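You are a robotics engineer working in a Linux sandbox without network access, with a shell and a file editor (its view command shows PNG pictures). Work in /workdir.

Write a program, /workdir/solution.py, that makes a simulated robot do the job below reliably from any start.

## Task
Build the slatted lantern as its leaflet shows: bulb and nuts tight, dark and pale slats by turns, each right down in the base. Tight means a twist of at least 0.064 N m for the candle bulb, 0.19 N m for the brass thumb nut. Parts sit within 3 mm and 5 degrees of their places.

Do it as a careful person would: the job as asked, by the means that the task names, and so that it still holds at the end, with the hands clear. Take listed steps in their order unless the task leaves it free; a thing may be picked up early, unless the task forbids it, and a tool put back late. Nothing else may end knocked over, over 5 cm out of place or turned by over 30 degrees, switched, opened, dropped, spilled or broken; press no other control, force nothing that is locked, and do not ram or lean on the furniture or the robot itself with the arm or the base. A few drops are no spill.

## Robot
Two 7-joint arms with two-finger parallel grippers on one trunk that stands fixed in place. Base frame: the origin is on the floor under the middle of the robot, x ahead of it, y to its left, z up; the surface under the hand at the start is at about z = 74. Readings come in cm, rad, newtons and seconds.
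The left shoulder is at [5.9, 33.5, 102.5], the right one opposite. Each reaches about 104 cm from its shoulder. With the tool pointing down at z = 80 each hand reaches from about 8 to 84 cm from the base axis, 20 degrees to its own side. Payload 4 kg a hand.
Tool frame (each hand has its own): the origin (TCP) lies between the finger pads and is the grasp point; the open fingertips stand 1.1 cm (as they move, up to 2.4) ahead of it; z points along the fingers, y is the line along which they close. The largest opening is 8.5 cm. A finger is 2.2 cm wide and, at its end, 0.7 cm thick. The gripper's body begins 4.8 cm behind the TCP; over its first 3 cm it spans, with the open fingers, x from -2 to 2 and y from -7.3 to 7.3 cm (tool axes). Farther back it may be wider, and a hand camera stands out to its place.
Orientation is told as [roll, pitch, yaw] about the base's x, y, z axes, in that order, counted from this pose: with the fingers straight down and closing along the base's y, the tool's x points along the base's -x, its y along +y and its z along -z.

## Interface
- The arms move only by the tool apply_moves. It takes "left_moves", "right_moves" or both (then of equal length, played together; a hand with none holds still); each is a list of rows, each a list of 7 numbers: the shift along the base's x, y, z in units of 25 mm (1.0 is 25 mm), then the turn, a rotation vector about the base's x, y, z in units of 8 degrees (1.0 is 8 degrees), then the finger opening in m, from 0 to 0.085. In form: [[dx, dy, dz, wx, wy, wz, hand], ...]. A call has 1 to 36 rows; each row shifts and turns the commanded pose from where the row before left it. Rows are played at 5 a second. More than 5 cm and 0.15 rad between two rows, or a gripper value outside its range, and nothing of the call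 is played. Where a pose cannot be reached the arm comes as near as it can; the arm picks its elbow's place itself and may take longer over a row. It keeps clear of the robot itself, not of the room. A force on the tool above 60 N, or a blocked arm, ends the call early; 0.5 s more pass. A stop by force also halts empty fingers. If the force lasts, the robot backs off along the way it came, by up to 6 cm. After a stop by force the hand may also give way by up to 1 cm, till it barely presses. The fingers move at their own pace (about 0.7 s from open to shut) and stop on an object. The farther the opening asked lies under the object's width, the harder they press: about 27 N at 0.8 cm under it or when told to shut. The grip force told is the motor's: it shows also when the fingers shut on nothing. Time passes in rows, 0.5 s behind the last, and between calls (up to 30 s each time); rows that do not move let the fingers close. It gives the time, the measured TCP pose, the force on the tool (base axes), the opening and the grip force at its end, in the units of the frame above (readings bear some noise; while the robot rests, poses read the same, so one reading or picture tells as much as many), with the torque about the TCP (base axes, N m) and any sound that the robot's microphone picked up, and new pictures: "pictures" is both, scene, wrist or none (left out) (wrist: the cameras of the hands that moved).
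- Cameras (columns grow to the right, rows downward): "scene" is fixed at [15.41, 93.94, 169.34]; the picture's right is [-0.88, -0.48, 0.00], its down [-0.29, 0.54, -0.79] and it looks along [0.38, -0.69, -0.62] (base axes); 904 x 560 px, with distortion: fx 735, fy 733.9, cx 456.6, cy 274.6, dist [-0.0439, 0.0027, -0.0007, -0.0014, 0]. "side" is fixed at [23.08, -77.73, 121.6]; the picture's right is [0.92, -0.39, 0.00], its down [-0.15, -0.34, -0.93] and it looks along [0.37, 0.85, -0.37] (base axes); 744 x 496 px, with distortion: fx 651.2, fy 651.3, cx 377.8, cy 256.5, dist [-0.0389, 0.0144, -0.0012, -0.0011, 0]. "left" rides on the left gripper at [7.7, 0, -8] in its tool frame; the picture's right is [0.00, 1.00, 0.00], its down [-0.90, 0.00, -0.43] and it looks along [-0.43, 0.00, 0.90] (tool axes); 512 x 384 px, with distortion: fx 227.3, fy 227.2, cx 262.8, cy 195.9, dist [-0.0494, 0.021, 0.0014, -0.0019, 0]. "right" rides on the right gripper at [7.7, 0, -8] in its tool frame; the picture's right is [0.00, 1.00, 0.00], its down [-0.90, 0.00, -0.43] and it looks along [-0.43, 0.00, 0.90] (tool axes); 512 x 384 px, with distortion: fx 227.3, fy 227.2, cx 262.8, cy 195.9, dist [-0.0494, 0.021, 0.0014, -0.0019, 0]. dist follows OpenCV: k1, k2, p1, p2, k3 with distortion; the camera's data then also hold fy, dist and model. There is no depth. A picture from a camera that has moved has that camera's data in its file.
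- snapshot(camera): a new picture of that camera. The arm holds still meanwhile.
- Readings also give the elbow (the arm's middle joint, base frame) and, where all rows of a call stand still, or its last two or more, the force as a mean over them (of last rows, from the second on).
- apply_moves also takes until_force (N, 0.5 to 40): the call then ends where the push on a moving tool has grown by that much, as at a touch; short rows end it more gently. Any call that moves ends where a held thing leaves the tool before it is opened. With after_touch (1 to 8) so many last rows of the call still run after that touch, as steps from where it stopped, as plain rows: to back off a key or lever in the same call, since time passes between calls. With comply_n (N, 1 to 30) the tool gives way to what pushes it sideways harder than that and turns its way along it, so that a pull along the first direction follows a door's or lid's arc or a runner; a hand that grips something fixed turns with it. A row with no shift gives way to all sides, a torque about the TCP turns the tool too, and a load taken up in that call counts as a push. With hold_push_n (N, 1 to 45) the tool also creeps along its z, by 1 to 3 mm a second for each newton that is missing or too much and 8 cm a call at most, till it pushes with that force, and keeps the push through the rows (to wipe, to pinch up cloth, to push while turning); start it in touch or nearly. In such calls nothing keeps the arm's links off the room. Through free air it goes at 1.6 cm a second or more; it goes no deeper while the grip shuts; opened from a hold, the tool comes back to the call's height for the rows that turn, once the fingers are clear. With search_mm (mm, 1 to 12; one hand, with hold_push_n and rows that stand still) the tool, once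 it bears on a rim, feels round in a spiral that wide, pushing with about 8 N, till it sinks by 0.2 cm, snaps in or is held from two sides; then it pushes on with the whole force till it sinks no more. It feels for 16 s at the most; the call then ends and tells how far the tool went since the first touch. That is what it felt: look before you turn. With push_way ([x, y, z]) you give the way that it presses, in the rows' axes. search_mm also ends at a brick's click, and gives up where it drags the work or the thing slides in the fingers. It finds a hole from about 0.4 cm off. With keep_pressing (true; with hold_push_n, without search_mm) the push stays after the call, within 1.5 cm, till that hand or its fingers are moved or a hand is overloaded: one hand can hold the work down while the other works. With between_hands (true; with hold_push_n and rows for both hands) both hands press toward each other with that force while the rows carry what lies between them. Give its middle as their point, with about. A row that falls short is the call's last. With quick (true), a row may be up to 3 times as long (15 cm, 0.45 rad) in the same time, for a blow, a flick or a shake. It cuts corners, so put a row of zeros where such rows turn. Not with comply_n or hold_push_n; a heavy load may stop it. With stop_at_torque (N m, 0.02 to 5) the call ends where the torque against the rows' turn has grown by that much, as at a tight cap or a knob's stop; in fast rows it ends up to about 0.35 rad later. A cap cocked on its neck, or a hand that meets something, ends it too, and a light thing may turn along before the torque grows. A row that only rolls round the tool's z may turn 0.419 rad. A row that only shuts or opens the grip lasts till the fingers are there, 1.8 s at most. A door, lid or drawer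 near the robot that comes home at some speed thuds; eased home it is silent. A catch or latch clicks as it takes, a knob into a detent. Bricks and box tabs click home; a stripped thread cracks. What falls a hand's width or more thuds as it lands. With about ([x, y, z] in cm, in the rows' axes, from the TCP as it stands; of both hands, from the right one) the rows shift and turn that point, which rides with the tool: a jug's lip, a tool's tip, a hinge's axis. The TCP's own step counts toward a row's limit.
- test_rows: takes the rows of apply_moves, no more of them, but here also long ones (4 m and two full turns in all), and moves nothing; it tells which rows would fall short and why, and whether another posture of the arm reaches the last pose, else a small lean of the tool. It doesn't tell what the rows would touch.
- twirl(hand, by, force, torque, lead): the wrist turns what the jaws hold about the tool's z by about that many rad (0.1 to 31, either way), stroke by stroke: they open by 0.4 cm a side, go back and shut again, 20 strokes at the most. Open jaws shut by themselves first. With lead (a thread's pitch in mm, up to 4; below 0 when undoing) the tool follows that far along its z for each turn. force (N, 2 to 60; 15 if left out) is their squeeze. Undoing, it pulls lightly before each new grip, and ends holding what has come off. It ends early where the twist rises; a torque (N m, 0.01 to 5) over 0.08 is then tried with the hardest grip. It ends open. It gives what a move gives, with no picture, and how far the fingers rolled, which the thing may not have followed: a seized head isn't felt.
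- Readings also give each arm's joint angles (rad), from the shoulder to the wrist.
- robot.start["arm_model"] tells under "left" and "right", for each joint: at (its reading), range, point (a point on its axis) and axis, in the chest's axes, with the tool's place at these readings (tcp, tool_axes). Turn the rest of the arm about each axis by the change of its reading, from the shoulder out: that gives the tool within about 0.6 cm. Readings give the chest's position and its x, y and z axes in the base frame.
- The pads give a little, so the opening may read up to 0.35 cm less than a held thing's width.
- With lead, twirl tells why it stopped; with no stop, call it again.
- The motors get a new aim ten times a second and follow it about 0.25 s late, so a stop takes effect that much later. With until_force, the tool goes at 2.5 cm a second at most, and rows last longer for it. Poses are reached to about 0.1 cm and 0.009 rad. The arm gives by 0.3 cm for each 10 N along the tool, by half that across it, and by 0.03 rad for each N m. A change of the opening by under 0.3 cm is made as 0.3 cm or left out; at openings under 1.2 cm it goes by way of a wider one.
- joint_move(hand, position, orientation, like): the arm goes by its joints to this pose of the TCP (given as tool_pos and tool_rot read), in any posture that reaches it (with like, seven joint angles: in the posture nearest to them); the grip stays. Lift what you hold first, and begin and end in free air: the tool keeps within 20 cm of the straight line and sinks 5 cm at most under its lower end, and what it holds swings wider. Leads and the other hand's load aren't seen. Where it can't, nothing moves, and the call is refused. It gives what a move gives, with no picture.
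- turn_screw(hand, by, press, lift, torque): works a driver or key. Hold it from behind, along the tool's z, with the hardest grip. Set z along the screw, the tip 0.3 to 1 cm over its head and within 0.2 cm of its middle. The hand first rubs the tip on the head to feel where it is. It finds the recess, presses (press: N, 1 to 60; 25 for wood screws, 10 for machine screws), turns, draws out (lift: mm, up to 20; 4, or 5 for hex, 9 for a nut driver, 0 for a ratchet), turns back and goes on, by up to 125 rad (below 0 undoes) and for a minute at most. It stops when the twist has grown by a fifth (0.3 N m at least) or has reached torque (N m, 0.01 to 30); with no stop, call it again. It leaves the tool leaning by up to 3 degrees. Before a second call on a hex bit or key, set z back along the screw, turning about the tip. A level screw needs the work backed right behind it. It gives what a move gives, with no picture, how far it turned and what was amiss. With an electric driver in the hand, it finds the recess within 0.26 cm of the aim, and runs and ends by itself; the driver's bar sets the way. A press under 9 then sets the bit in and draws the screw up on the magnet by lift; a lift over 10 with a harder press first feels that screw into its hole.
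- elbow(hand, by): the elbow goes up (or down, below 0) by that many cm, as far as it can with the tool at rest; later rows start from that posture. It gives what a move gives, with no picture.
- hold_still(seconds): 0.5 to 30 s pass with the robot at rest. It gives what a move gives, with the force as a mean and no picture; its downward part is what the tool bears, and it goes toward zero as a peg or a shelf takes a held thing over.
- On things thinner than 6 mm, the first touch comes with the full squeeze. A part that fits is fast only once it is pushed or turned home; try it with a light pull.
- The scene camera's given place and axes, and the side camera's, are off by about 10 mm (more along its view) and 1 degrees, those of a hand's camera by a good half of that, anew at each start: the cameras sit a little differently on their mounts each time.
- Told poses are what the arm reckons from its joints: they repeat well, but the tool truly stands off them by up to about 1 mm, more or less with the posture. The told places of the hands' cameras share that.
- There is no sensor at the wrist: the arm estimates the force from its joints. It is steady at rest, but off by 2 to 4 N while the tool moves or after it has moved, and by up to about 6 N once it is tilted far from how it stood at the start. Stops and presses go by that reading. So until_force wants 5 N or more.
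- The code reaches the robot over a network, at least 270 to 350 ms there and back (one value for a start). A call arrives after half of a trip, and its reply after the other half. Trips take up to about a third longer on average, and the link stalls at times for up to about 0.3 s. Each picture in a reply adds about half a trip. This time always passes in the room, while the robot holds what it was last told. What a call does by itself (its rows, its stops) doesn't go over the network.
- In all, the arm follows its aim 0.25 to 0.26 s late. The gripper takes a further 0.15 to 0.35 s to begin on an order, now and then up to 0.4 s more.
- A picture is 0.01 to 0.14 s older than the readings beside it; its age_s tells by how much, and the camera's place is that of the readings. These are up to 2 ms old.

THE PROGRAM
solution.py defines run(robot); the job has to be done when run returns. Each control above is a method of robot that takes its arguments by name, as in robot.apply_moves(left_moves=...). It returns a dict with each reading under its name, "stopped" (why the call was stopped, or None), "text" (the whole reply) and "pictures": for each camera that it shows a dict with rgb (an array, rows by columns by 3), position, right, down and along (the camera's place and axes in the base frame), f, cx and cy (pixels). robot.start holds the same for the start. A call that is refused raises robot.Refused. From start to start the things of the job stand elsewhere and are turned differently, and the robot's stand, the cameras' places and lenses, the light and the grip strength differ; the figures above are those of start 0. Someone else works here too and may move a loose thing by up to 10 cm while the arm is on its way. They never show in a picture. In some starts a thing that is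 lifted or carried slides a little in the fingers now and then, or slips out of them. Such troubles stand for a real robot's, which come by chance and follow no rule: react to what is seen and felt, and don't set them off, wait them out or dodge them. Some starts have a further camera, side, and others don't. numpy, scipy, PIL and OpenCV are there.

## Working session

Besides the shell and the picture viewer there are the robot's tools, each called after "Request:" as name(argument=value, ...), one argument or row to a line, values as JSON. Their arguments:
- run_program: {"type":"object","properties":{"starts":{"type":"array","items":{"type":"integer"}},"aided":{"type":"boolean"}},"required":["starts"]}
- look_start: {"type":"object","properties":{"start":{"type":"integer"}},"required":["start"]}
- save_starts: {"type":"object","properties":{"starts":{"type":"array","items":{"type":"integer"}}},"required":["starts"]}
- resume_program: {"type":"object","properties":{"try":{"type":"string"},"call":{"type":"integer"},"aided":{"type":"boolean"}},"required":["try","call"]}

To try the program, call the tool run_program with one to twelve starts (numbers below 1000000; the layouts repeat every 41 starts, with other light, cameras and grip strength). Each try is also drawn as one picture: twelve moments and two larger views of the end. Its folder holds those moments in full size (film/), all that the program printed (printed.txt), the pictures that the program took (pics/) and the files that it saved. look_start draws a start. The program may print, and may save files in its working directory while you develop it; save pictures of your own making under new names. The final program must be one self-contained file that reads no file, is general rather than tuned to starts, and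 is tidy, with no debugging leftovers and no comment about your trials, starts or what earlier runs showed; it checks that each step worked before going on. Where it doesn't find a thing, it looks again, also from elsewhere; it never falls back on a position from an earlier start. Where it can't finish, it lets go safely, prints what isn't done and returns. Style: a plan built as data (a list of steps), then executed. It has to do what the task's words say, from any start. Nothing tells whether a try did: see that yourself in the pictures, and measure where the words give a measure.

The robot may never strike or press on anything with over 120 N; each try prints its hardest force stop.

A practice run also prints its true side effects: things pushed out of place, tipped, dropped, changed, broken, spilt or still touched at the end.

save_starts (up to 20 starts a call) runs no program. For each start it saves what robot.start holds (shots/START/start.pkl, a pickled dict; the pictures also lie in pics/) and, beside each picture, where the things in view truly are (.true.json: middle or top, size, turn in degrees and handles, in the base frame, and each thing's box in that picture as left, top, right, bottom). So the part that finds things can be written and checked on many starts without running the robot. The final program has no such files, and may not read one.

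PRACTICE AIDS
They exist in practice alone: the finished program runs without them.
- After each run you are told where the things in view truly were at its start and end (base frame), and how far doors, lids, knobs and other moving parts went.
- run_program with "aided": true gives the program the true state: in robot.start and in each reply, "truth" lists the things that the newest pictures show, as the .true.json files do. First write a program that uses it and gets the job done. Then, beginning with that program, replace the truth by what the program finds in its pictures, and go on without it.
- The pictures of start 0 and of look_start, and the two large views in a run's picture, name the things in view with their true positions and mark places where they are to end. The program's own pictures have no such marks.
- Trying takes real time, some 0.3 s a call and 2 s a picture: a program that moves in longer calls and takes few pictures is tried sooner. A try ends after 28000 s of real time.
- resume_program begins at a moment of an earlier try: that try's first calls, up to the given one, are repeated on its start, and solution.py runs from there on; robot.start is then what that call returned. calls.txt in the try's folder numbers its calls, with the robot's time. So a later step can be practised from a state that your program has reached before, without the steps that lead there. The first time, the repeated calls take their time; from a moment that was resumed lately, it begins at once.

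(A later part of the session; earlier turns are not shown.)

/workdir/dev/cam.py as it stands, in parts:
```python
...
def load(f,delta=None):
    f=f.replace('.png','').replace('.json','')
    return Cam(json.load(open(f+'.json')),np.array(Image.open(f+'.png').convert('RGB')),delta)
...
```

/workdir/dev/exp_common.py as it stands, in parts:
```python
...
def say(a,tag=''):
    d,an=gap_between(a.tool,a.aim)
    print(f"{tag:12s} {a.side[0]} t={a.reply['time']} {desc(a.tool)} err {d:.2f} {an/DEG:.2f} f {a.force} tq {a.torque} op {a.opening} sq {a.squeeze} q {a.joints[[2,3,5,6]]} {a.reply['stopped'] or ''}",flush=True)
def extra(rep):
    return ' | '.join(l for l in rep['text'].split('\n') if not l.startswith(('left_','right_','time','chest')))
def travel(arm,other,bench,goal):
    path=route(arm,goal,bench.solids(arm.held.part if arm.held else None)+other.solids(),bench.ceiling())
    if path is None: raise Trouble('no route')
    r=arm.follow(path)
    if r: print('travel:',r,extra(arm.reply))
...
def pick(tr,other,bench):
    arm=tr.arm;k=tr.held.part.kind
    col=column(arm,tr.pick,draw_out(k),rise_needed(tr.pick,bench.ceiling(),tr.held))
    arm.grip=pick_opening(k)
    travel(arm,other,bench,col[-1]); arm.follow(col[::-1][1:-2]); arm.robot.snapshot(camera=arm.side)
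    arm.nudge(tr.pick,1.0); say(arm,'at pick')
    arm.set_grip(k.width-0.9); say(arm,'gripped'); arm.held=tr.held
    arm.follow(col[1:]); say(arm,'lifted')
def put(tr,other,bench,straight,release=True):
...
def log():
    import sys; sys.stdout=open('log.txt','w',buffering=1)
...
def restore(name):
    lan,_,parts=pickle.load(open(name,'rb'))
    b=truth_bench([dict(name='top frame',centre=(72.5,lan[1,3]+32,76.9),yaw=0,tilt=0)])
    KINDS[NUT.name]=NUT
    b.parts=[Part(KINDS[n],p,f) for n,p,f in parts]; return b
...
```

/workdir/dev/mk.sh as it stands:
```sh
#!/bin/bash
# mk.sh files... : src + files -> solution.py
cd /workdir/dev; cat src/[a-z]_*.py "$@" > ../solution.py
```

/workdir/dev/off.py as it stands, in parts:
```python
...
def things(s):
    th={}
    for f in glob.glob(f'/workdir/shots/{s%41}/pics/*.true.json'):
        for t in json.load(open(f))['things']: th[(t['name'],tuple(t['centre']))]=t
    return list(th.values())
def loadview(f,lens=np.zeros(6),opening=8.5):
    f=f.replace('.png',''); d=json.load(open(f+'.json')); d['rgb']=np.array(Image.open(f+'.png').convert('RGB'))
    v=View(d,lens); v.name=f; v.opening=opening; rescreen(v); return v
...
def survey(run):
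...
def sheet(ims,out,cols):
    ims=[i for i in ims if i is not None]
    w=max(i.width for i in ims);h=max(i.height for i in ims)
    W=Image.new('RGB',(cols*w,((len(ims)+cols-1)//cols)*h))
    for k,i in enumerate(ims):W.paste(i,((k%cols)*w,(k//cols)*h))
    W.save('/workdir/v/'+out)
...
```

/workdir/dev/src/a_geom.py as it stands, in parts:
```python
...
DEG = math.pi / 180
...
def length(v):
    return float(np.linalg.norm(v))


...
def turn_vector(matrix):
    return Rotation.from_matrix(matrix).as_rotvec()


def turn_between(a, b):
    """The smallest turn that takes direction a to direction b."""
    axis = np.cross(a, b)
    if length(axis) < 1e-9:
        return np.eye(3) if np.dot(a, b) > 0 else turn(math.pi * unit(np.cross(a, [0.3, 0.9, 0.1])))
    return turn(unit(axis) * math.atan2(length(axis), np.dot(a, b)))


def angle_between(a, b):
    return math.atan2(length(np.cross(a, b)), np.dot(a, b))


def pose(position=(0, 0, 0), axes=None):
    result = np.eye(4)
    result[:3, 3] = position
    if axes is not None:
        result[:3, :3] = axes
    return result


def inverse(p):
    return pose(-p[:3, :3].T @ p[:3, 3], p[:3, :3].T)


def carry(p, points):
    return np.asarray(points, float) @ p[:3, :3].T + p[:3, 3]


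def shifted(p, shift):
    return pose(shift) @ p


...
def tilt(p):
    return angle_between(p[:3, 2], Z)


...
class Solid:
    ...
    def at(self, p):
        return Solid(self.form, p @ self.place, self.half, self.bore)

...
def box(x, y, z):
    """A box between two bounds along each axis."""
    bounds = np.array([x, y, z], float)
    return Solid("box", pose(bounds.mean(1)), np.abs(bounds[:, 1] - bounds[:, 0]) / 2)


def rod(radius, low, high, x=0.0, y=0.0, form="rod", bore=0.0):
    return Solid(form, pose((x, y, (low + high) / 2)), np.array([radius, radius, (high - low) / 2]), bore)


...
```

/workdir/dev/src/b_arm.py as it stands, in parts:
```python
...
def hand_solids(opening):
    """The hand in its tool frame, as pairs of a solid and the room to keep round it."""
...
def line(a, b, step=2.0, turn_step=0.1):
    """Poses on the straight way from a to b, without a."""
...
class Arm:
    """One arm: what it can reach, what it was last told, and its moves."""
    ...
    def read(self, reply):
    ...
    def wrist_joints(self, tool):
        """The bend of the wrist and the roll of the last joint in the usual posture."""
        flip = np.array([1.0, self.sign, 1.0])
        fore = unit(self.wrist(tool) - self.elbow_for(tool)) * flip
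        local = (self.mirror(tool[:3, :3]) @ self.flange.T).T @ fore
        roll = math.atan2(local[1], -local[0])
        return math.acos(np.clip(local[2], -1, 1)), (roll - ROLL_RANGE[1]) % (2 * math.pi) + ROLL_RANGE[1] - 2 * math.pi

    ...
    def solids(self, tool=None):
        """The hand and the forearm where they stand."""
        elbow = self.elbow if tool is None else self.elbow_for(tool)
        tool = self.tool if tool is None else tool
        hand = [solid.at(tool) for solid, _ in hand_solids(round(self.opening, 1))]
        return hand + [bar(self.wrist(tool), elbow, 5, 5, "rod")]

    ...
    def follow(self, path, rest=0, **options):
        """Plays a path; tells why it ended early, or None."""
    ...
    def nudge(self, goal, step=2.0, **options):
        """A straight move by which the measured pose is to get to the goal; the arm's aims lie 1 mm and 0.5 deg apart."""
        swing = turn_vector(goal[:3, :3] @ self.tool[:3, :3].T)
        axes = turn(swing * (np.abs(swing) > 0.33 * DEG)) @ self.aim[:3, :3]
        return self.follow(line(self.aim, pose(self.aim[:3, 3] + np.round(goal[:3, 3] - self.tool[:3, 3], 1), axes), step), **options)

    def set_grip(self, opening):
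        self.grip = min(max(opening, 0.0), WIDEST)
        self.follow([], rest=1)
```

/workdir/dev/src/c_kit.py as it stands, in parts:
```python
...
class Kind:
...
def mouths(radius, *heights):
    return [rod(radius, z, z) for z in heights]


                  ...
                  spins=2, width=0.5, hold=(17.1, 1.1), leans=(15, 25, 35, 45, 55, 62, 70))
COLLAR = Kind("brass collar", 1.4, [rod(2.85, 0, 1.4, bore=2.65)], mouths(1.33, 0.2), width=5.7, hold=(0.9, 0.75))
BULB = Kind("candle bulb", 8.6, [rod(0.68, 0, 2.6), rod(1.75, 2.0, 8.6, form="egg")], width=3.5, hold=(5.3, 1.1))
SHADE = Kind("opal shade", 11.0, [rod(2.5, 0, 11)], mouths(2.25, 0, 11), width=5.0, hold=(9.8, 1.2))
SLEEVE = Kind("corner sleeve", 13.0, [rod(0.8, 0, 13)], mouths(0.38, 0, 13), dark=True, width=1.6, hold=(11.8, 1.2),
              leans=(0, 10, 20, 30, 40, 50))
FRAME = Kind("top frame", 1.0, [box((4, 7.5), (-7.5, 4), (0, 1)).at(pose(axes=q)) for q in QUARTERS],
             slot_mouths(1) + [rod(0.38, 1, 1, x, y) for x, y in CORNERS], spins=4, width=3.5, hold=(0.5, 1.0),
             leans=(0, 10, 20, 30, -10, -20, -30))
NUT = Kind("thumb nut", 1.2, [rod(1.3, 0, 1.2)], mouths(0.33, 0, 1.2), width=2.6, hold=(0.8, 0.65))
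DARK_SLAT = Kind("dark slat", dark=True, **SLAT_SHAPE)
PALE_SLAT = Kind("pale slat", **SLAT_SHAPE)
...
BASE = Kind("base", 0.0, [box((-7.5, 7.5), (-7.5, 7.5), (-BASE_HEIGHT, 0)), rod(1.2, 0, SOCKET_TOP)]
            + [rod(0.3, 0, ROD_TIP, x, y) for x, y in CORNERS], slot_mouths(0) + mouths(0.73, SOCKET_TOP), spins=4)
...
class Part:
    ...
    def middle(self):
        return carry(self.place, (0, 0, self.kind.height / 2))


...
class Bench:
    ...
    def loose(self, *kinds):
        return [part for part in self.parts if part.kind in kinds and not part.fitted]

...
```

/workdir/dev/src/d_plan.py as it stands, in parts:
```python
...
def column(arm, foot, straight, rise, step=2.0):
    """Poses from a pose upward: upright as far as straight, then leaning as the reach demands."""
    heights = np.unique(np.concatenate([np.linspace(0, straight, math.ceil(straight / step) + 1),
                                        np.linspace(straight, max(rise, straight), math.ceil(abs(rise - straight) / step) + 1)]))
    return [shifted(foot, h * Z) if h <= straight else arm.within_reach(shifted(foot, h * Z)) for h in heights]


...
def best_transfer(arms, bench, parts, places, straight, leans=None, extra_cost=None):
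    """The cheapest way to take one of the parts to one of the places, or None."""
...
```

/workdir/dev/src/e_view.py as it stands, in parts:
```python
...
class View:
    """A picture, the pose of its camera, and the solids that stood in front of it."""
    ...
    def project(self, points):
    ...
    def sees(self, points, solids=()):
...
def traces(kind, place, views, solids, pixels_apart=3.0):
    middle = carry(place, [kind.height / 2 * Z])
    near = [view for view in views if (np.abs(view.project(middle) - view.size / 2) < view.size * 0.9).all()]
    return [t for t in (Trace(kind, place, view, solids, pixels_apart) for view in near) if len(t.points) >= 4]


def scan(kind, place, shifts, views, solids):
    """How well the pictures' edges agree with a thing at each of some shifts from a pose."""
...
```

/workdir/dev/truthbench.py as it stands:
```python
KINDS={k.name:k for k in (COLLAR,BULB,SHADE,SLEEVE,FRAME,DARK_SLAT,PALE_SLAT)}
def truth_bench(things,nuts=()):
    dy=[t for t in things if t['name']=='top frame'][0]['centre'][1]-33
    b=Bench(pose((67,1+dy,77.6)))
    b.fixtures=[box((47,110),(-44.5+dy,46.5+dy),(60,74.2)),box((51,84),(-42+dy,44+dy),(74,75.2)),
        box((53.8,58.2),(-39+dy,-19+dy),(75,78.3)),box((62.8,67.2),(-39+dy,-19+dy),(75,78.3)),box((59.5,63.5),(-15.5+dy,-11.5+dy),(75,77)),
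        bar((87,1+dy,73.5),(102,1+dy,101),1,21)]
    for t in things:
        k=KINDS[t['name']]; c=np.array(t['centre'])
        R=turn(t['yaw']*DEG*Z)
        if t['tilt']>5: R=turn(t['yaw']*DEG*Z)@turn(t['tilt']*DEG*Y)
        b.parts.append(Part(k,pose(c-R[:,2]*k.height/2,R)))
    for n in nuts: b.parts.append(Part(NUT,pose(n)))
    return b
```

View /workdir/v/a.png

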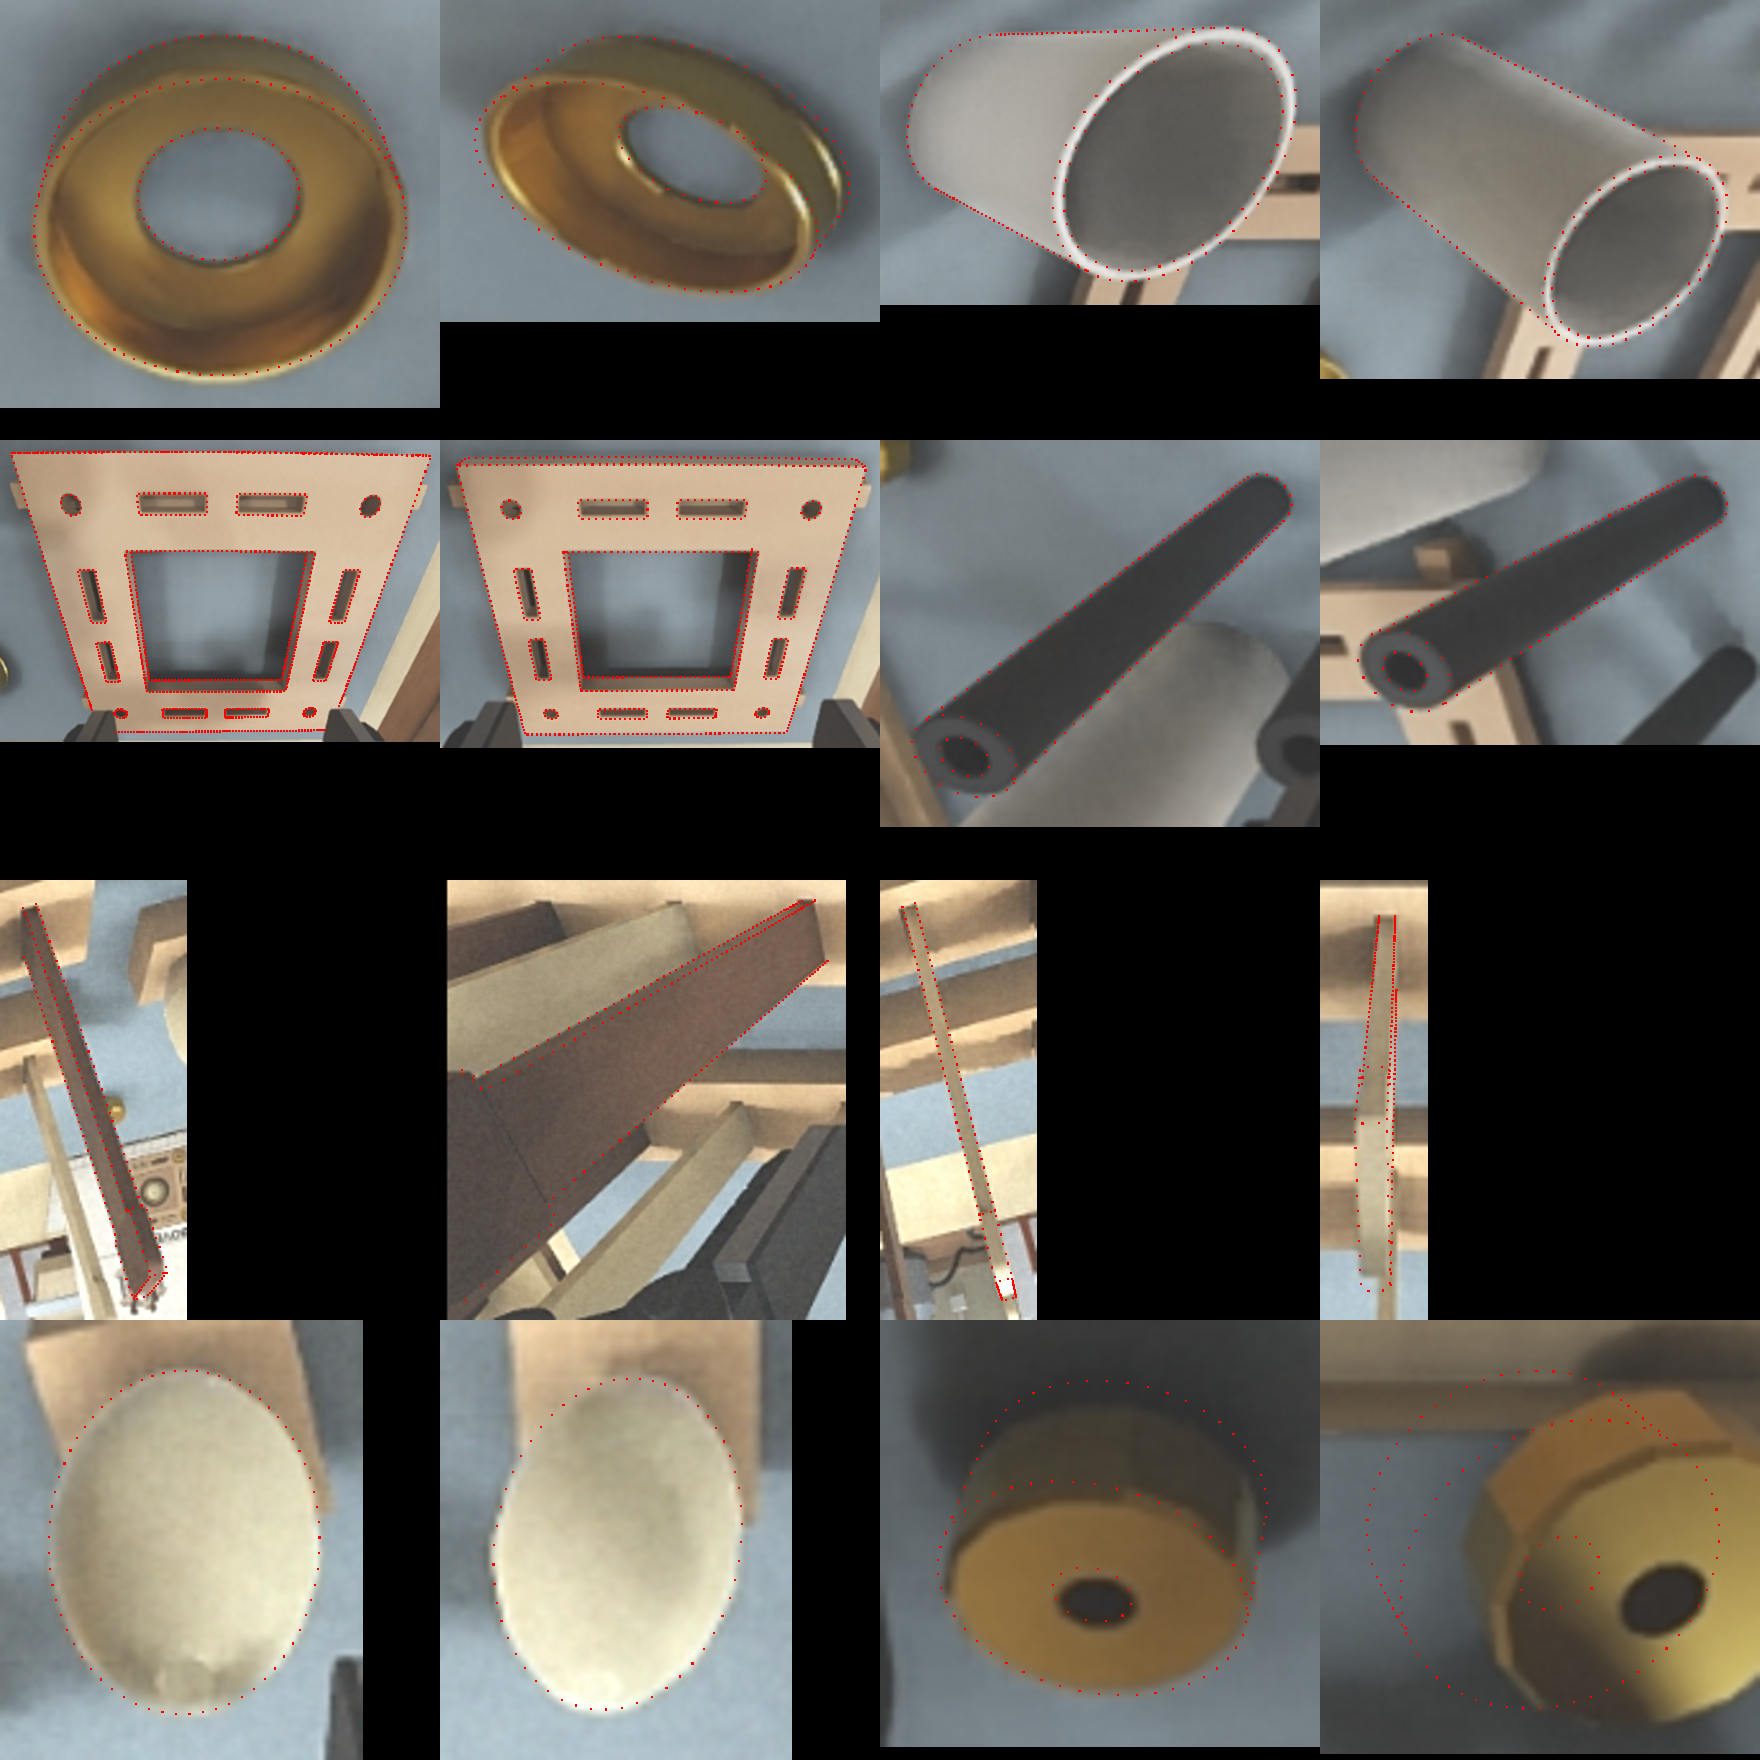

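```bash
cd /workdir/dev; cat > t6.py <<'E'
from off import *
from scipy.optimize import minimize
D={s:np.load(f'd4_{s}.npy') for s in('left','right')}
V=[loadview(f,D[f.split('_')[-1][:-4]]) for f in sorted(glob.glob('../runs/00[34]_start4/pics/*_left.png')+glob.glob('../runs/00[34]_start4/pics/*_right.png')) if '000_' not in f]
b=truth_bench(things(4),[(56.5,12.7,75.2),(51.9,18.3,75.2),(51.3,-10,75.2),(76,-15,75.2)])
b.fixtures=b.fixtures[2:5]
G=np.stack(np.meshgrid(*[np.arange(-1.5,1.5,.1)]*2,[0]),-1).reshape(-1,3)
def dims(make,x0,items,near=32):
    x=np.array(x0,float); 
    S=[]
    for p in items:
        k=make(x); pl=p.place
        if p.kind is NUT: pl=shifted(pl,G[scan(k,pl,G,V,b.solids(p)).argmax()])
        f=fit(k,pl,V,b.solids(p),(1,1,.3,.1,.1,.1)); print('   ',f.place[:3,3],tilt(f.place)/DEG,round(f.agreement,2))
        S+=[(p,f.place,t.view) for t in traces(k,f.place,V,b.solids(p)) if length(t.view.eye-p.middle())<near and t.weight.sum()>0.7*t.whole]
    def cost(x):
        k=make(x); return -np.mean([fit(k,pl,[v],[],(.05,.05,.05,.003,.003,.003),reaches=(2,1.5)).agreement for p,pl,v in S])
    for it in range(2):
        for i in range(len(x)):
            ds=np.array([-.1,-.05,0,.05,.1])*(1 if it==0 else .6); c=[cost(x+d*np.eye(len(x))[i]) for d in ds]
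            a=np.polyfit(ds,c,2); x[i]+=np.clip(-a[1]/2/a[0],ds[0],ds[-1]) if a[0]>0 else ds[np.argmin(c)]
        print(len(S),x.round(3).tolist(),-cost(x))
P=lambda k:[p for p in b.parts if p.kind is k]
print('nut'); dims(lambda x:Kind('n',x[1],[rod(x[0],0,x[1])],mouths(x[2],0,x[1])),[1.22,1.15,.3],P(NUT),26)
print('collar'); dims(lambda x:Kind('n',x[1],[rod(x[0],0,x[1],bore=2.6)],mouths(x[2],x[3])),[2.8,1.35,1.33,.15],P(COLLAR),27)
print('shade'); dims(lambda x:Kind('n',11,[rod(x[0],0,11)],mouths(x[1],11)),[2.5,2.25],P(SHADE))
print('sleeve'); dims(lambda x:Kind('n',13,[rod(x[0],0,13)],mouths(x[1],13),dark=True),[.8,.38],P(SLEEVE),30)
print('slat'); dims(lambda x:Kind('n',17.7,[box((-x[0],x[0]),(-x[1],x[1]),(0,x[2])),box((-x[3],x[3]),(-x[1],x[1]),(x[2],17.7))]),[1.2,.25,15.5,1.6],P(DARK_SLAT)+P(PALE_SLAT),36)
E
time python3 t6.py
```

```text
nut
    [56.4  12.6  75.61] 1.4736671547961202 0.7
    [51.7  18.88 75.61] 0.8893904476484374 0.75
    [51.2  -9.74 75.71] 2.3695044762362745 0.73
    [ 76.03 -14.91  75.69] 3.5490515494219483 0.78
6 [1.202, 1.121, 0.302] 0.7305904336772092
6 [1.204, 1.111, 0.306] 0.7357972928854308
collar
    [75.94 17.05 75.26] 1.8717826368614097 0.73
2 [2.814, 1.343, 1.348, 0.25] 0.6748087471664146
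2 [2.835, 1.374, 1.351, 0.233] 0.7120305899387538
shade
    [65.   20.77 75.25] 0.039868453063998596 0.75
8 [2.497, 2.26] 0.8464612216926881
8 [2.497, 2.266] 0.8482887027227604
sleeve
    [58.5  40.11 75.24] 0.09569307771744333 0.88
    [58.51 34.59 75.23] 0.04525454930995369 0.76
    [58.51 29.08 75.21] 0.06639247823619167 0.71
    [58.5  23.57 75.24] 0.0784282118545329 0.72
20 [0.784, 0.379] 0.8792065400825587
20 [0.78, 0.38] 0.8801250911292268
slat
    [ 56.04 -21.29  75.65] 0.9314330577661533 0.7
    [ 56.08 -31.37  75.64] 1.0537730211870715 0.75
    [ 65.08 -36.36  75.54] 1.0074488950400686 0.63
    [ 65.09 -31.35  75.66] 1.081451149396598 0.68
    [ 64.94 -26.15  75.66] 0.6113481802303627 0.65
    [ 56.09 -26.32  75.66] 0.9678867535809111 0.72
    [ 64.99 -21.33  75.67] 1.0272188702236027 0.64
    [ 56.03 -36.36  75.62] 0.9629849001585392 0.68
35 [1.197, 0.243, 15.568, 1.57] 0.6474809422654277
35 [1.2, 0.245, 15.545, 1.568] 0.6489052871645247
real	0m10.366s
user	0m10.462s
sys	0m0.100s
```

```bash
cd /workdir/dev; cat > t7.py <<'E'
from off import *
def crop(v,P,r,size=300):
    c=v.project(np.array([P],float))[0]; R=r*v.focal[0]/((P-v.eye)@v.place[:3,2])
    if not v.sees(np.array([P],float))[0]: return None
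    im=Image.fromarray(v.rgb).transform((size,size),Image.EXTENT,(c[0]-R+.5,c[1]-R+.5,c[0]+R+.5,c[1]+R+.5),Image.BICUBIC)
    ImageDraw.Draw(im).text((2,2),v.name[-22:]+' el %.0f'%(90-angle_between(v.eye-P,Z)/DEG),fill=(255,0,0)); return im
if __name__=='__main__':
    D={s:np.load(f'd4_{s}.npy') for s in('left','right')}
    V=[loadview(f,D[f.split('_')[-1][:-4]]) for f in sorted(glob.glob('../runs/00[3459]_start4/pics/*_left.png')+glob.glob('../runs/00[345]_start4/pics/*_right.png')) if '000_' not in f]
    C=[]
    for P in [(56.4,12.6,76),(51.7,18.9,76),(51.2,-9.7,76),(76,-14.9,76)]:
        P=np.array(P)
        for v in V:
            if v.sees(P[None])[0]: C.append((length(v.eye-P)/math.sin(angle_between(v.eye-P,Z))**3,v,P))
    C.sort(key=lambda c:c[0]); ims=[crop(v,P,2.2) for _,v,P in C[:12]]
    V,_=survey('006_start0'); ims+=[crop(v,np.array((49.3,18,75.6)),3) for v in V]
    sheet(ims[:24],'a.png',6)
E
python3 t7.py
```

```text
(no output)
```

View /workdir/v/a.png

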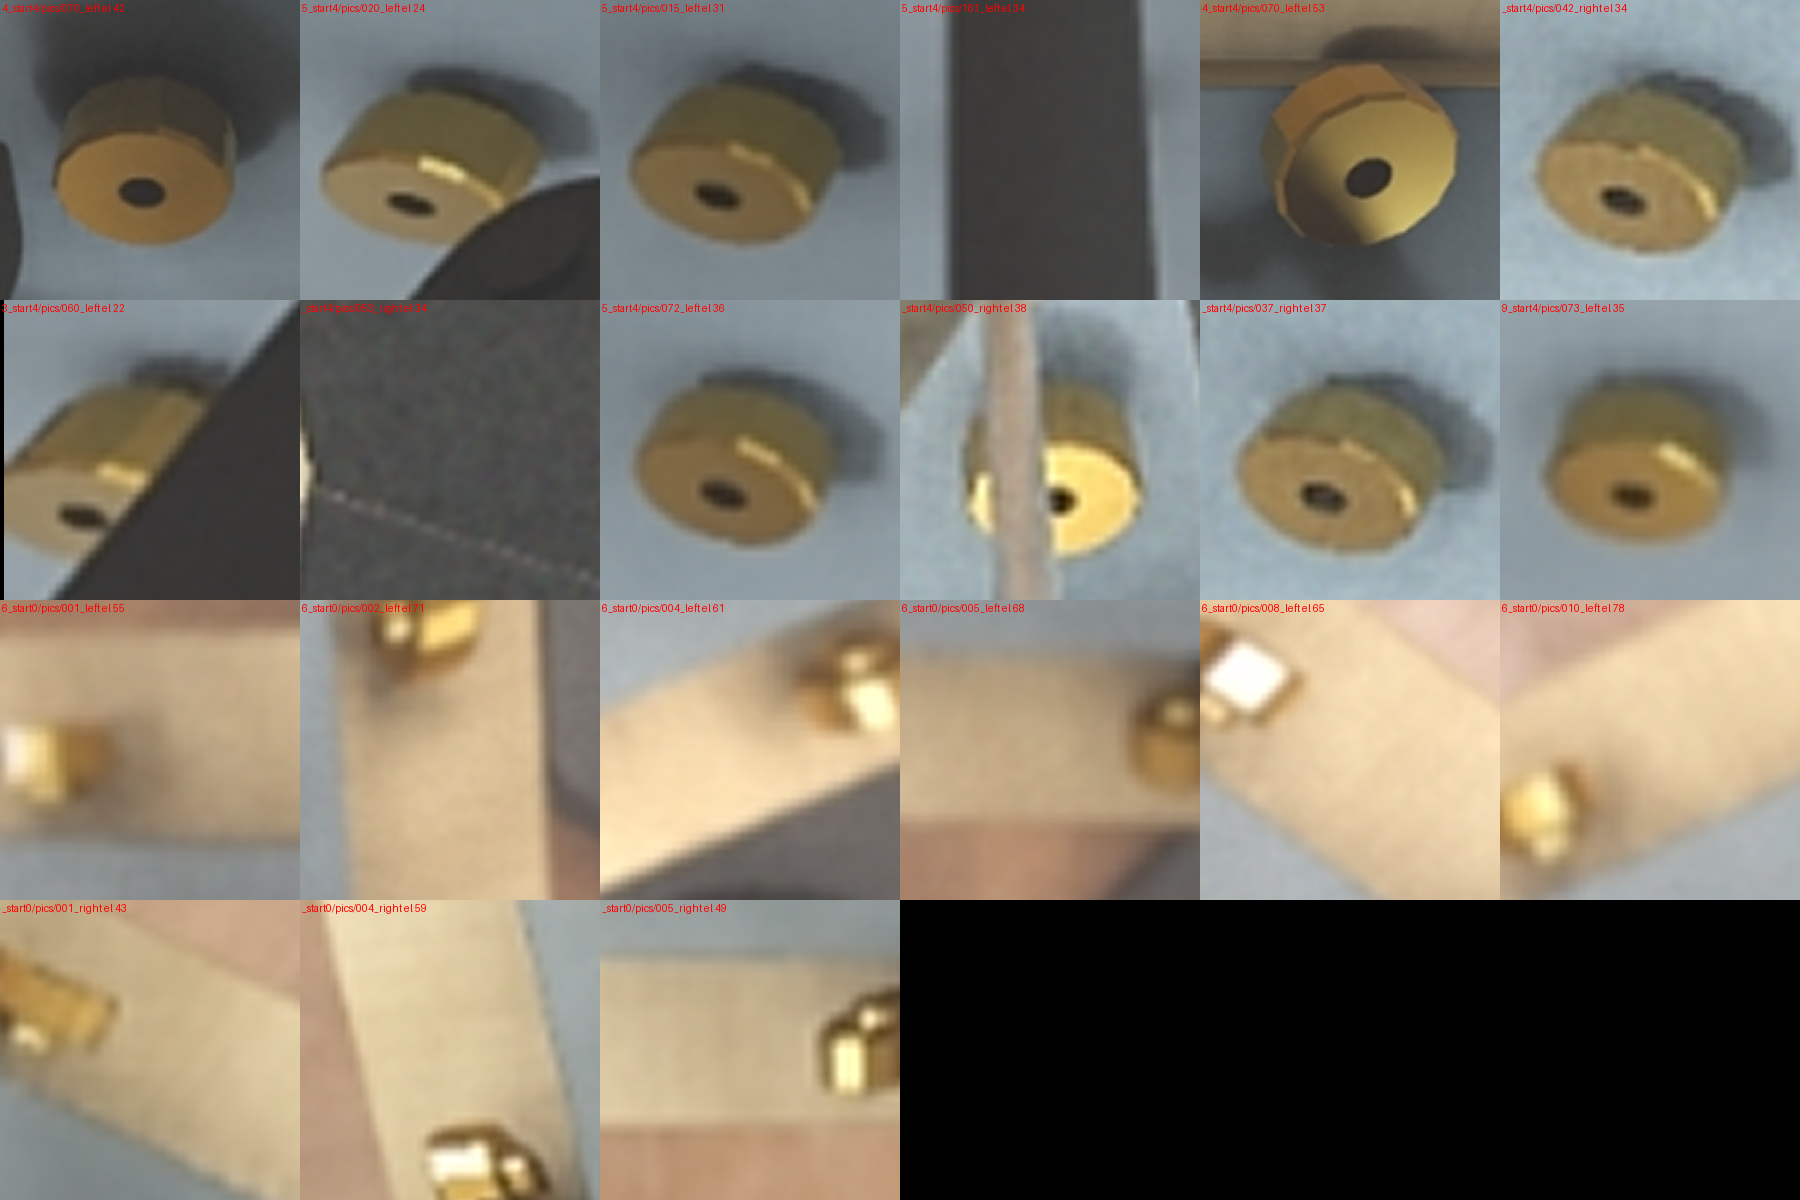

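```bash
cd /workdir/dev; python3 - <<'E'
s=open('src/c_kit.py').read()
s=s.replace('''NUT = Kind("thumb nut", 1.2, [rod(1.3, 0, 1.2)], mouths(0.33, 0, 1.2), width=2.6, hold=(0.8, 0.65))''','''NUT = Kind("thumb nut", 1.6, [rod(0.58, 0, 0.46), rod(1.2, 0.46, 1.6)], mouths(0.3, 0, 1.6), width=2.4, hold=(1.05, 0.7))''')
s=s.replace("[rod(2.85, 0, 1.4, bore=2.65)], mouths(1.33, 0.2)","[rod(2.83, 0, 1.38, bore=2.62)], mouths(1.35, 0.22)").replace("[rod(0.8, 0, 13)]","[rod(0.79, 0, 13)]").replace("mouths(2.25, 0, 11)","mouths(2.27, 0, 11)")
open('src/c_kit.py','w').write(s)
E
cat >> exp_common.py <<'E'
def look(arm,other=None):
    pic=arm.robot.snapshot(camera=arm.side)['pictures'][arm.side]
    return View(pic,arm.lens_error,[s.at(arm.tool) for s,_ in hand_solids(round(arm.opening,1))[:14]]+(other.solids() if other else []))
def anchor(view,b,without=None):
    "fit the view to the lantern"
    fr=[p for p in b.parts if p.kind is FRAME and p.fitted]
    kind,place,sol=(FRAME,fr[0].place,[s for s in b.solids(fr[0]) ]) if fr else (BASE,b.lantern,b.fixtures[2:]+[s for p in b.parts for s in p.solids()])
    sol=[s for p in b.parts if p not in fr and p is not without for s in p.solids()]
    f=fit(kind,place,[view],sol,(.15,.15,.15,.004,.004,.004),view.place)
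    C=place@inverse(f.place); view.place=C@view.place; view.screens=[s.at(C) for s in view.screens]
    print('    anchor',carry(C,place[:3,3])-place[:3,3],turn_vector(C[:3,:3])/DEG,'%.2f %.2f'%(f.agreement,f.seen))
    return C
def inhand(arm,b,other=None):
    h=arm.held; k=h.part.kind; h.part.place=arm.tool@h.offset
    v=look(arm); C=anchor(v,b,h.part); tool=C@arm.tool; V=[v]
    if other: w=look(other,arm); anchor(w,b,h.part); V.append(w)
    f=fit(k,tool@h.offset,V,b.solids(h.part),(.3,.12,.3,.01,.06,.02),tool)
    d=inverse(tool)@f.place@inverse(h.offset)
    print('    inhand',d[:3,3],turn_vector(d[:3,:3])/DEG,'%.2f %.2f'%(f.agreement,f.seen),'foot',f.place[:3,3],'tilt',f.place[:2,2]/DEG)
    h.offset=inverse(arm.tool)@f.place; return f.place
def align(arm,b,target,other=None,n=3):
    for i in range(n):
        pl=inhand(arm,b,other); k=arm.held.part.kind
        R=turn_between(pl[:3,2],target[:3,2]) if k.spins>4 else target[:3,:3]@pl[:3,:3].T
        if k is NUT: R=np.eye(3)
        print('    miss',pl[:3,3]-target[:3,3],turn_vector(R)/DEG)
        if abs(pl[:2,3]-target[:2,3]).max()<0.065 and length(turn_vector(R))<0.6*DEG: break
        goal=pose(target[:3,3],R@pl[:3,:3])@inverse(arm.held.offset)
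        arm.nudge(goal)
def roll(arm,by,sink=0,per=0.3,**opts):
    n=math.ceil(abs(by)/per)
    rows=[[0,0,-sink/2.5/n,0,0,by/n/(8*DEG),arm.grip/100]]*n
    arm.read(arm.robot.apply_moves(**{arm.side+'_moves':rows},**opts)); arm.aim=arm.tool.copy()
def still(arm,tag):
    arm.read(arm.robot.hold_still(seconds=0.6)); say(arm,tag)
def setup4(robot):
    L,R=arms=[Arm(robot,'left'),Arm(robot,'right')]
    for a in arms: a.lens_error=np.load(f'/workdir/dev/d4_{a.side}.npy'); a.grip=a.opening
    return L,R
E
cat > e7.py <<'E'
def run(robot):
    log()
    L,R=arms=setup4(robot); oth={L:R,R:L}
    b=restore('/workdir/runs/009_start4/state.pkl')
    for n in [(56.4,12.55),(51.7,18.82),(51.2,-9.8),(76.03,-14.97)]: b.parts.append(Part(NUT,pose((*n,75.2))))
    a=L; place=b.lantern@pose((-5.8,5.8,14.0))
    tr=best_transfer([a],b,b.loose(NUT)[:1],[place],1.5,leans=(0.01,),extra_cost=lambda arm,t,p:0 if p else abs(arm.wrist_joints(t)[1]+0.8))
    pick(tr,R,b)
    col=column(a,tr.put,1.3,4); travel(a,R,b,col[-1]); a.follow([shifted(tr.put,1.3*Z)]); say(a,'hover')
    align(a,b,shifted(place,1.3*Z))
    a.follow(line(a.aim,shifted(a.aim,-1.3*Z),0.2),until_force=5); say(a,'down'); inhand(a,b); still(a,'rest')
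    for stroke in range(5):
        for i in range(8):
            left=a.joints[6]
            by=min(1.0,2.95-left)
            if by<0.1: break
            roll(a,-by,0.016*by,stop_at_torque=0.15); say(a,'roll'); 
            if a.reply['stopped']: break
        st=a.reply['stopped']; print(extra(a.reply)); still(a,'rest'); inhand(a,b)
        if a.tool[2,3]>tr.put[2,3]+0.75 and stroke==0:
            a.follow(line(a.aim,shifted(a.aim,-0.5*Z),0.1),until_force=5); say(a,'down')
        a.set_grip(3.2); still(a,'open'); inhand(a,b)
        if st: break
        roll(a,a.joints[6]+2.9,per=0.4); say(a,'back')
        a.set_grip(1.6); say(a,'shut')
E
./mk.sh truthbench.py exp_common.py e7.py; tail -3 ../runs/009_start4/calls.txt
```

```text
91 211.3 s apply_moves
92 211.6 s snapshot
93 215.7 s apply_moves
```

Request:
resume_program(
  try="009_start4",
  call=93,
  aided=true,
)

```text
start 4: the program ran to its end; ended at 259 s after 25 calls; force stops 0; side effects: none; picture: runs/010_start4/film.png
truly, at the start (base frame, cm): brass collar middle [76.0, 17.0, 75.9], turned -90.0 degrees; opal shade middle [65.0, 20.7, 80.7], turned 115.0 degrees; top frame middle [72.5, 33.0, 76.9], turned -90.0 degrees; corner sleeve middle [58.5, 40.0, 81.7], turned -90.0 degrees; corner sleeve middle [58.5, 34.5, 81.7], turned -90.0 degrees; corner sleeve middle [58.5, 29.0, 81.7], turned -90.0 degrees; corner sleeve middle [58.5, 23.5, 81.7], turned -90.0 degrees; dark slat middle [56.0, -21.3, 84.4], turned 0.0 degrees; pale slat middle [65.0, -26.3, 84.4], turned 0.0 degrees; dark slat middle [56.0, -31.3, 84.4], turned 0.0 degrees; pale slat middle [56.0, -26.3, 84.4], turned 0.0 degrees; dark slat middle [65.0, -36.3, 84.4], turned 0.0 degrees; pale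 slat middle [65.0, -21.3, 84.4], turned 0.0 degrees; dark slat middle [65.0, -31.3, 84.4], turned 0.0 degrees; pale slat middle [56.0, -36.3, 84.4], turned 0.0 degrees; candle bulb middle [61.5, -13.5, 79.8], turned -90.0 degrees
truly, at the end (base frame, cm): brass collar middle [76.0, 17.0, 75.9], turned -90.0 degrees; opal shade middle [65.0, 20.7, 80.7], turned 115.0 degrees; top frame middle [67.0, 1.1, 91.1], turned -90.0 degrees; corner sleeve middle [72.9, -4.8, 84.1], turned -127.0 degrees; corner sleeve middle [61.2, -4.7, 84.1], turned -112.0 degrees; corner sleeve middle [61.2, 6.9, 84.1], turned -98.0 degrees; corner sleeve middle [72.9, 6.8, 84.1], turned -121.0 degrees; dark slat middle [56.0, -21.3, 84.4], turned 0.0 degrees; pale slat middle [65.0, -26.3, 84.4], turned 0.0 degrees; dark slat middle [56.0, -31.3, 84.4], turned 0.0 degrees; pale slat middle [56.0, -26.3, 84.4], turned 0.0 degrees; dark slat middle [65.0, -36.3, 84.4], turned 0.0 degrees; pale slat middle [65.0, -21.3, 84.4], turned 0.0 degrees; dark slat middle [65.0, -31.3, 84.4], turned 0.0 degrees; pale slat middle [56.0, -36.3, 84.4], turned 0.0 degrees; candle bulb middle [61.5, -13.5, 79.8], turned -90.0 degrees
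```

```bash
cd /workdir/runs; cat > ../dev/lg <<'E'
#!/bin/bash
cat /workdir/runs/$1/log.txt | sed 's/the commanded pose \(now lies\|is now\).*//; s/\(left\|right\) joints allow[^|]*//; s/the force on the tool changed by as much as was asked/TOUCH/; s/ (left hand)//; s/ (right hand)//; s/  */ /g' | cut -c1-230
E
chmod +x ../dev/lg; ../dev/lg $(ls | tail -1)
```

```text
at pick l t=225.4 [56.43 12.58 77.89] yaw 0 lean 0 err 0.17 0.34 f [ 0.2 -0.1 1.4] tq [ 0.05 -0.16 0.14] op 4.12 sq 0.1 q [-0.55 1.46 0.92 2.34] 
gripped l t=227.1 [56.43 12.58 77.88] yaw 0 lean 0 err 0.16 0.34 f [0.2 0.1 1.3] tq [ 0.04 -0.17 0.13] op 2.52 sq 23.6 q [-0.55 1.46 0.92 2.34] 
lifted l t=230.1 [56.41 12.53 98.06] yaw 0 lean 0 err 0.14 0.34 f [-1. 0.2 -1. ] tq [-0.03 -0.28 0.08] op 2.52 sq 22.7 q [-0.67 1.2 1.38 2.46] 
hover l t=237.1 [61.14 6.79 95.81] yaw -180 lean 0 err 0.20 0.18 f [-0.8 -0.4 0.6] tq [ 0.15 -0.2 0.16] op 2.52 sq 23.1 q [ 0.05 0.95 1.4 -0.42] 
 anchor [ 0.01 -0.05 -0.07] [ 0.02 0.06 -0.1 ] 0.66 0.74
 inhand [-0.09 -0.01 0.02] [-0.03 0.62 0. ] 0.69 1.00 foot [61.12 6.76 93.01] tilt [-0.74 0.01]
 miss [-0.08 -0.04 0.11] [0. 0. 0.]
 anchor [ 0.02 -0.06 -0.07] [-0.06 0.08 -0.13] 0.63 0.75
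 inhand [-0.07 -0.03 -0.02] [-0. 0.15 0. ] 0.70 1.00 foot [61.21 6.72 92.86] tilt [-0.81 0.07]
 miss [ 0.01 -0.08 -0.04] [0. 0. 0.]
 anchor [ 0.02 -0.06 -0.08] [-0.01 0.06 -0.13] 0.65 0.75
 inhand [-0.06 -0.05 -0.07] [0.01 0.07 0.01] 0.70 1.00 foot [61.25 6.81 92.88] tilt [-0.81 0.08]
 miss [ 0.05 0.01 -0.02] [0. 0. 0.]
down l t=243.2 [61.27 6.87 94.86] yaw -180 lean 0 err 0.00 0.00 f [-1.1 -0.4 1.1] tq [ 0.09 -0.3 0.22] op 2.52 sq 22.4 q [ 0.05 0.96 1.38 -0.42] stopped in row 7: TOUCH; 
 anchor [ 0.01 -0.06 -0.05] [0.13 0.13 0.08] 0.65 0.66
 inhand [-0.02 -0.06 -0.08] [ 0.05 -0.02 0.01] 0.71 1.00 foot [61.19 6.8 92.06] tilt [-0.66 0.02]
rest l t=245.2 [61.27 6.87 94.86] yaw -180 lean 0 err 0.00 0.00 f [-1. -0.3 0.8] tq [ 0.1 -0.3 0.21] op 2.52 sq 23.2 q [ 0.05 0.96 1.38 -0.42] 
roll l t=246.9 [61.28 6.9 94.85] yaw 123 lean 0 err 0.00 0.00 f [-2.3 -0.3 0.9] tq [ 0.14 -0.25 0.04] op 2.52 sq 23.3 q [-0.73 0.95 1.45 0.26] 
roll l t=249.1 [61.28 6.89 94.83] yaw 66 lean 0 err 0.00 0.00 f [ 0.6 -0.5 0.6] tq [ 0.01 -0.09 -0.03] op 2.52 sq 22.7 q [-1.13 0.93 1.59 1.11] 
roll l t=250.9 [61.28 6.89 94.82] yaw 8 lean 0 err 0.00 0.00 f [-1.1 1. 0.3] tq [-0.03 -0.35 -0.12] op 2.49 sq 22.2 q [-1.3 0.93 1.66 2.06] 
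roll l t=253.2 [61.28 6.89 94.81] yaw -36 lean 0 err 0.00 0.00 f [-0.3 -1.2 -0.2] tq [ 0.14 -0.06 -0.06] op 2.49 sq 21.7 q [-1.41 0.93 1.71 2.81] stopped in row 3: the torque grew by the amount asked; 
| stopped in row 3: the torque grew by the amount asked; 
rest l t=254.6 [61.28 6.89 94.81] yaw -36 lean 0 err 0.00 0.11 f [ 0. -1.3 0.2] tq [ 0.15 -0.06 -0.06] op 2.49 sq 22.1 q [-1.41 0.93 1.71 2.81] 
 anchor [-0.06 -0.14 -0.03] [-0.05 0.05 0.05] 0.64 0.34
 inhand [ 0.02 -0.01 0.03] [0.01 0.25 0. ] 0.72 1.00 foot [61.29 6.75 91.95] tilt [ 0.71 -0.29]
open l t=258.4 [61.28 6.9 94.83] yaw -36 lean 0 err 0.02 0.16 f [-0.3 -1.3 0.2] tq [ 0.16 -0.08 -0.05] op 3.19 sq 0.1 q [-1.41 0.93 1.71 2.81] 
 anchor [-0.06 -0.14 -0.02] [-0.03 0.09 0.06] 0.65 0.35
 inhand [ 0.04 0.14 -0.03] [-0.1 0.2 -0.02] 0.68 1.00 foot [61.26 6.77 91.99] tilt [ 1. -0.53]
```

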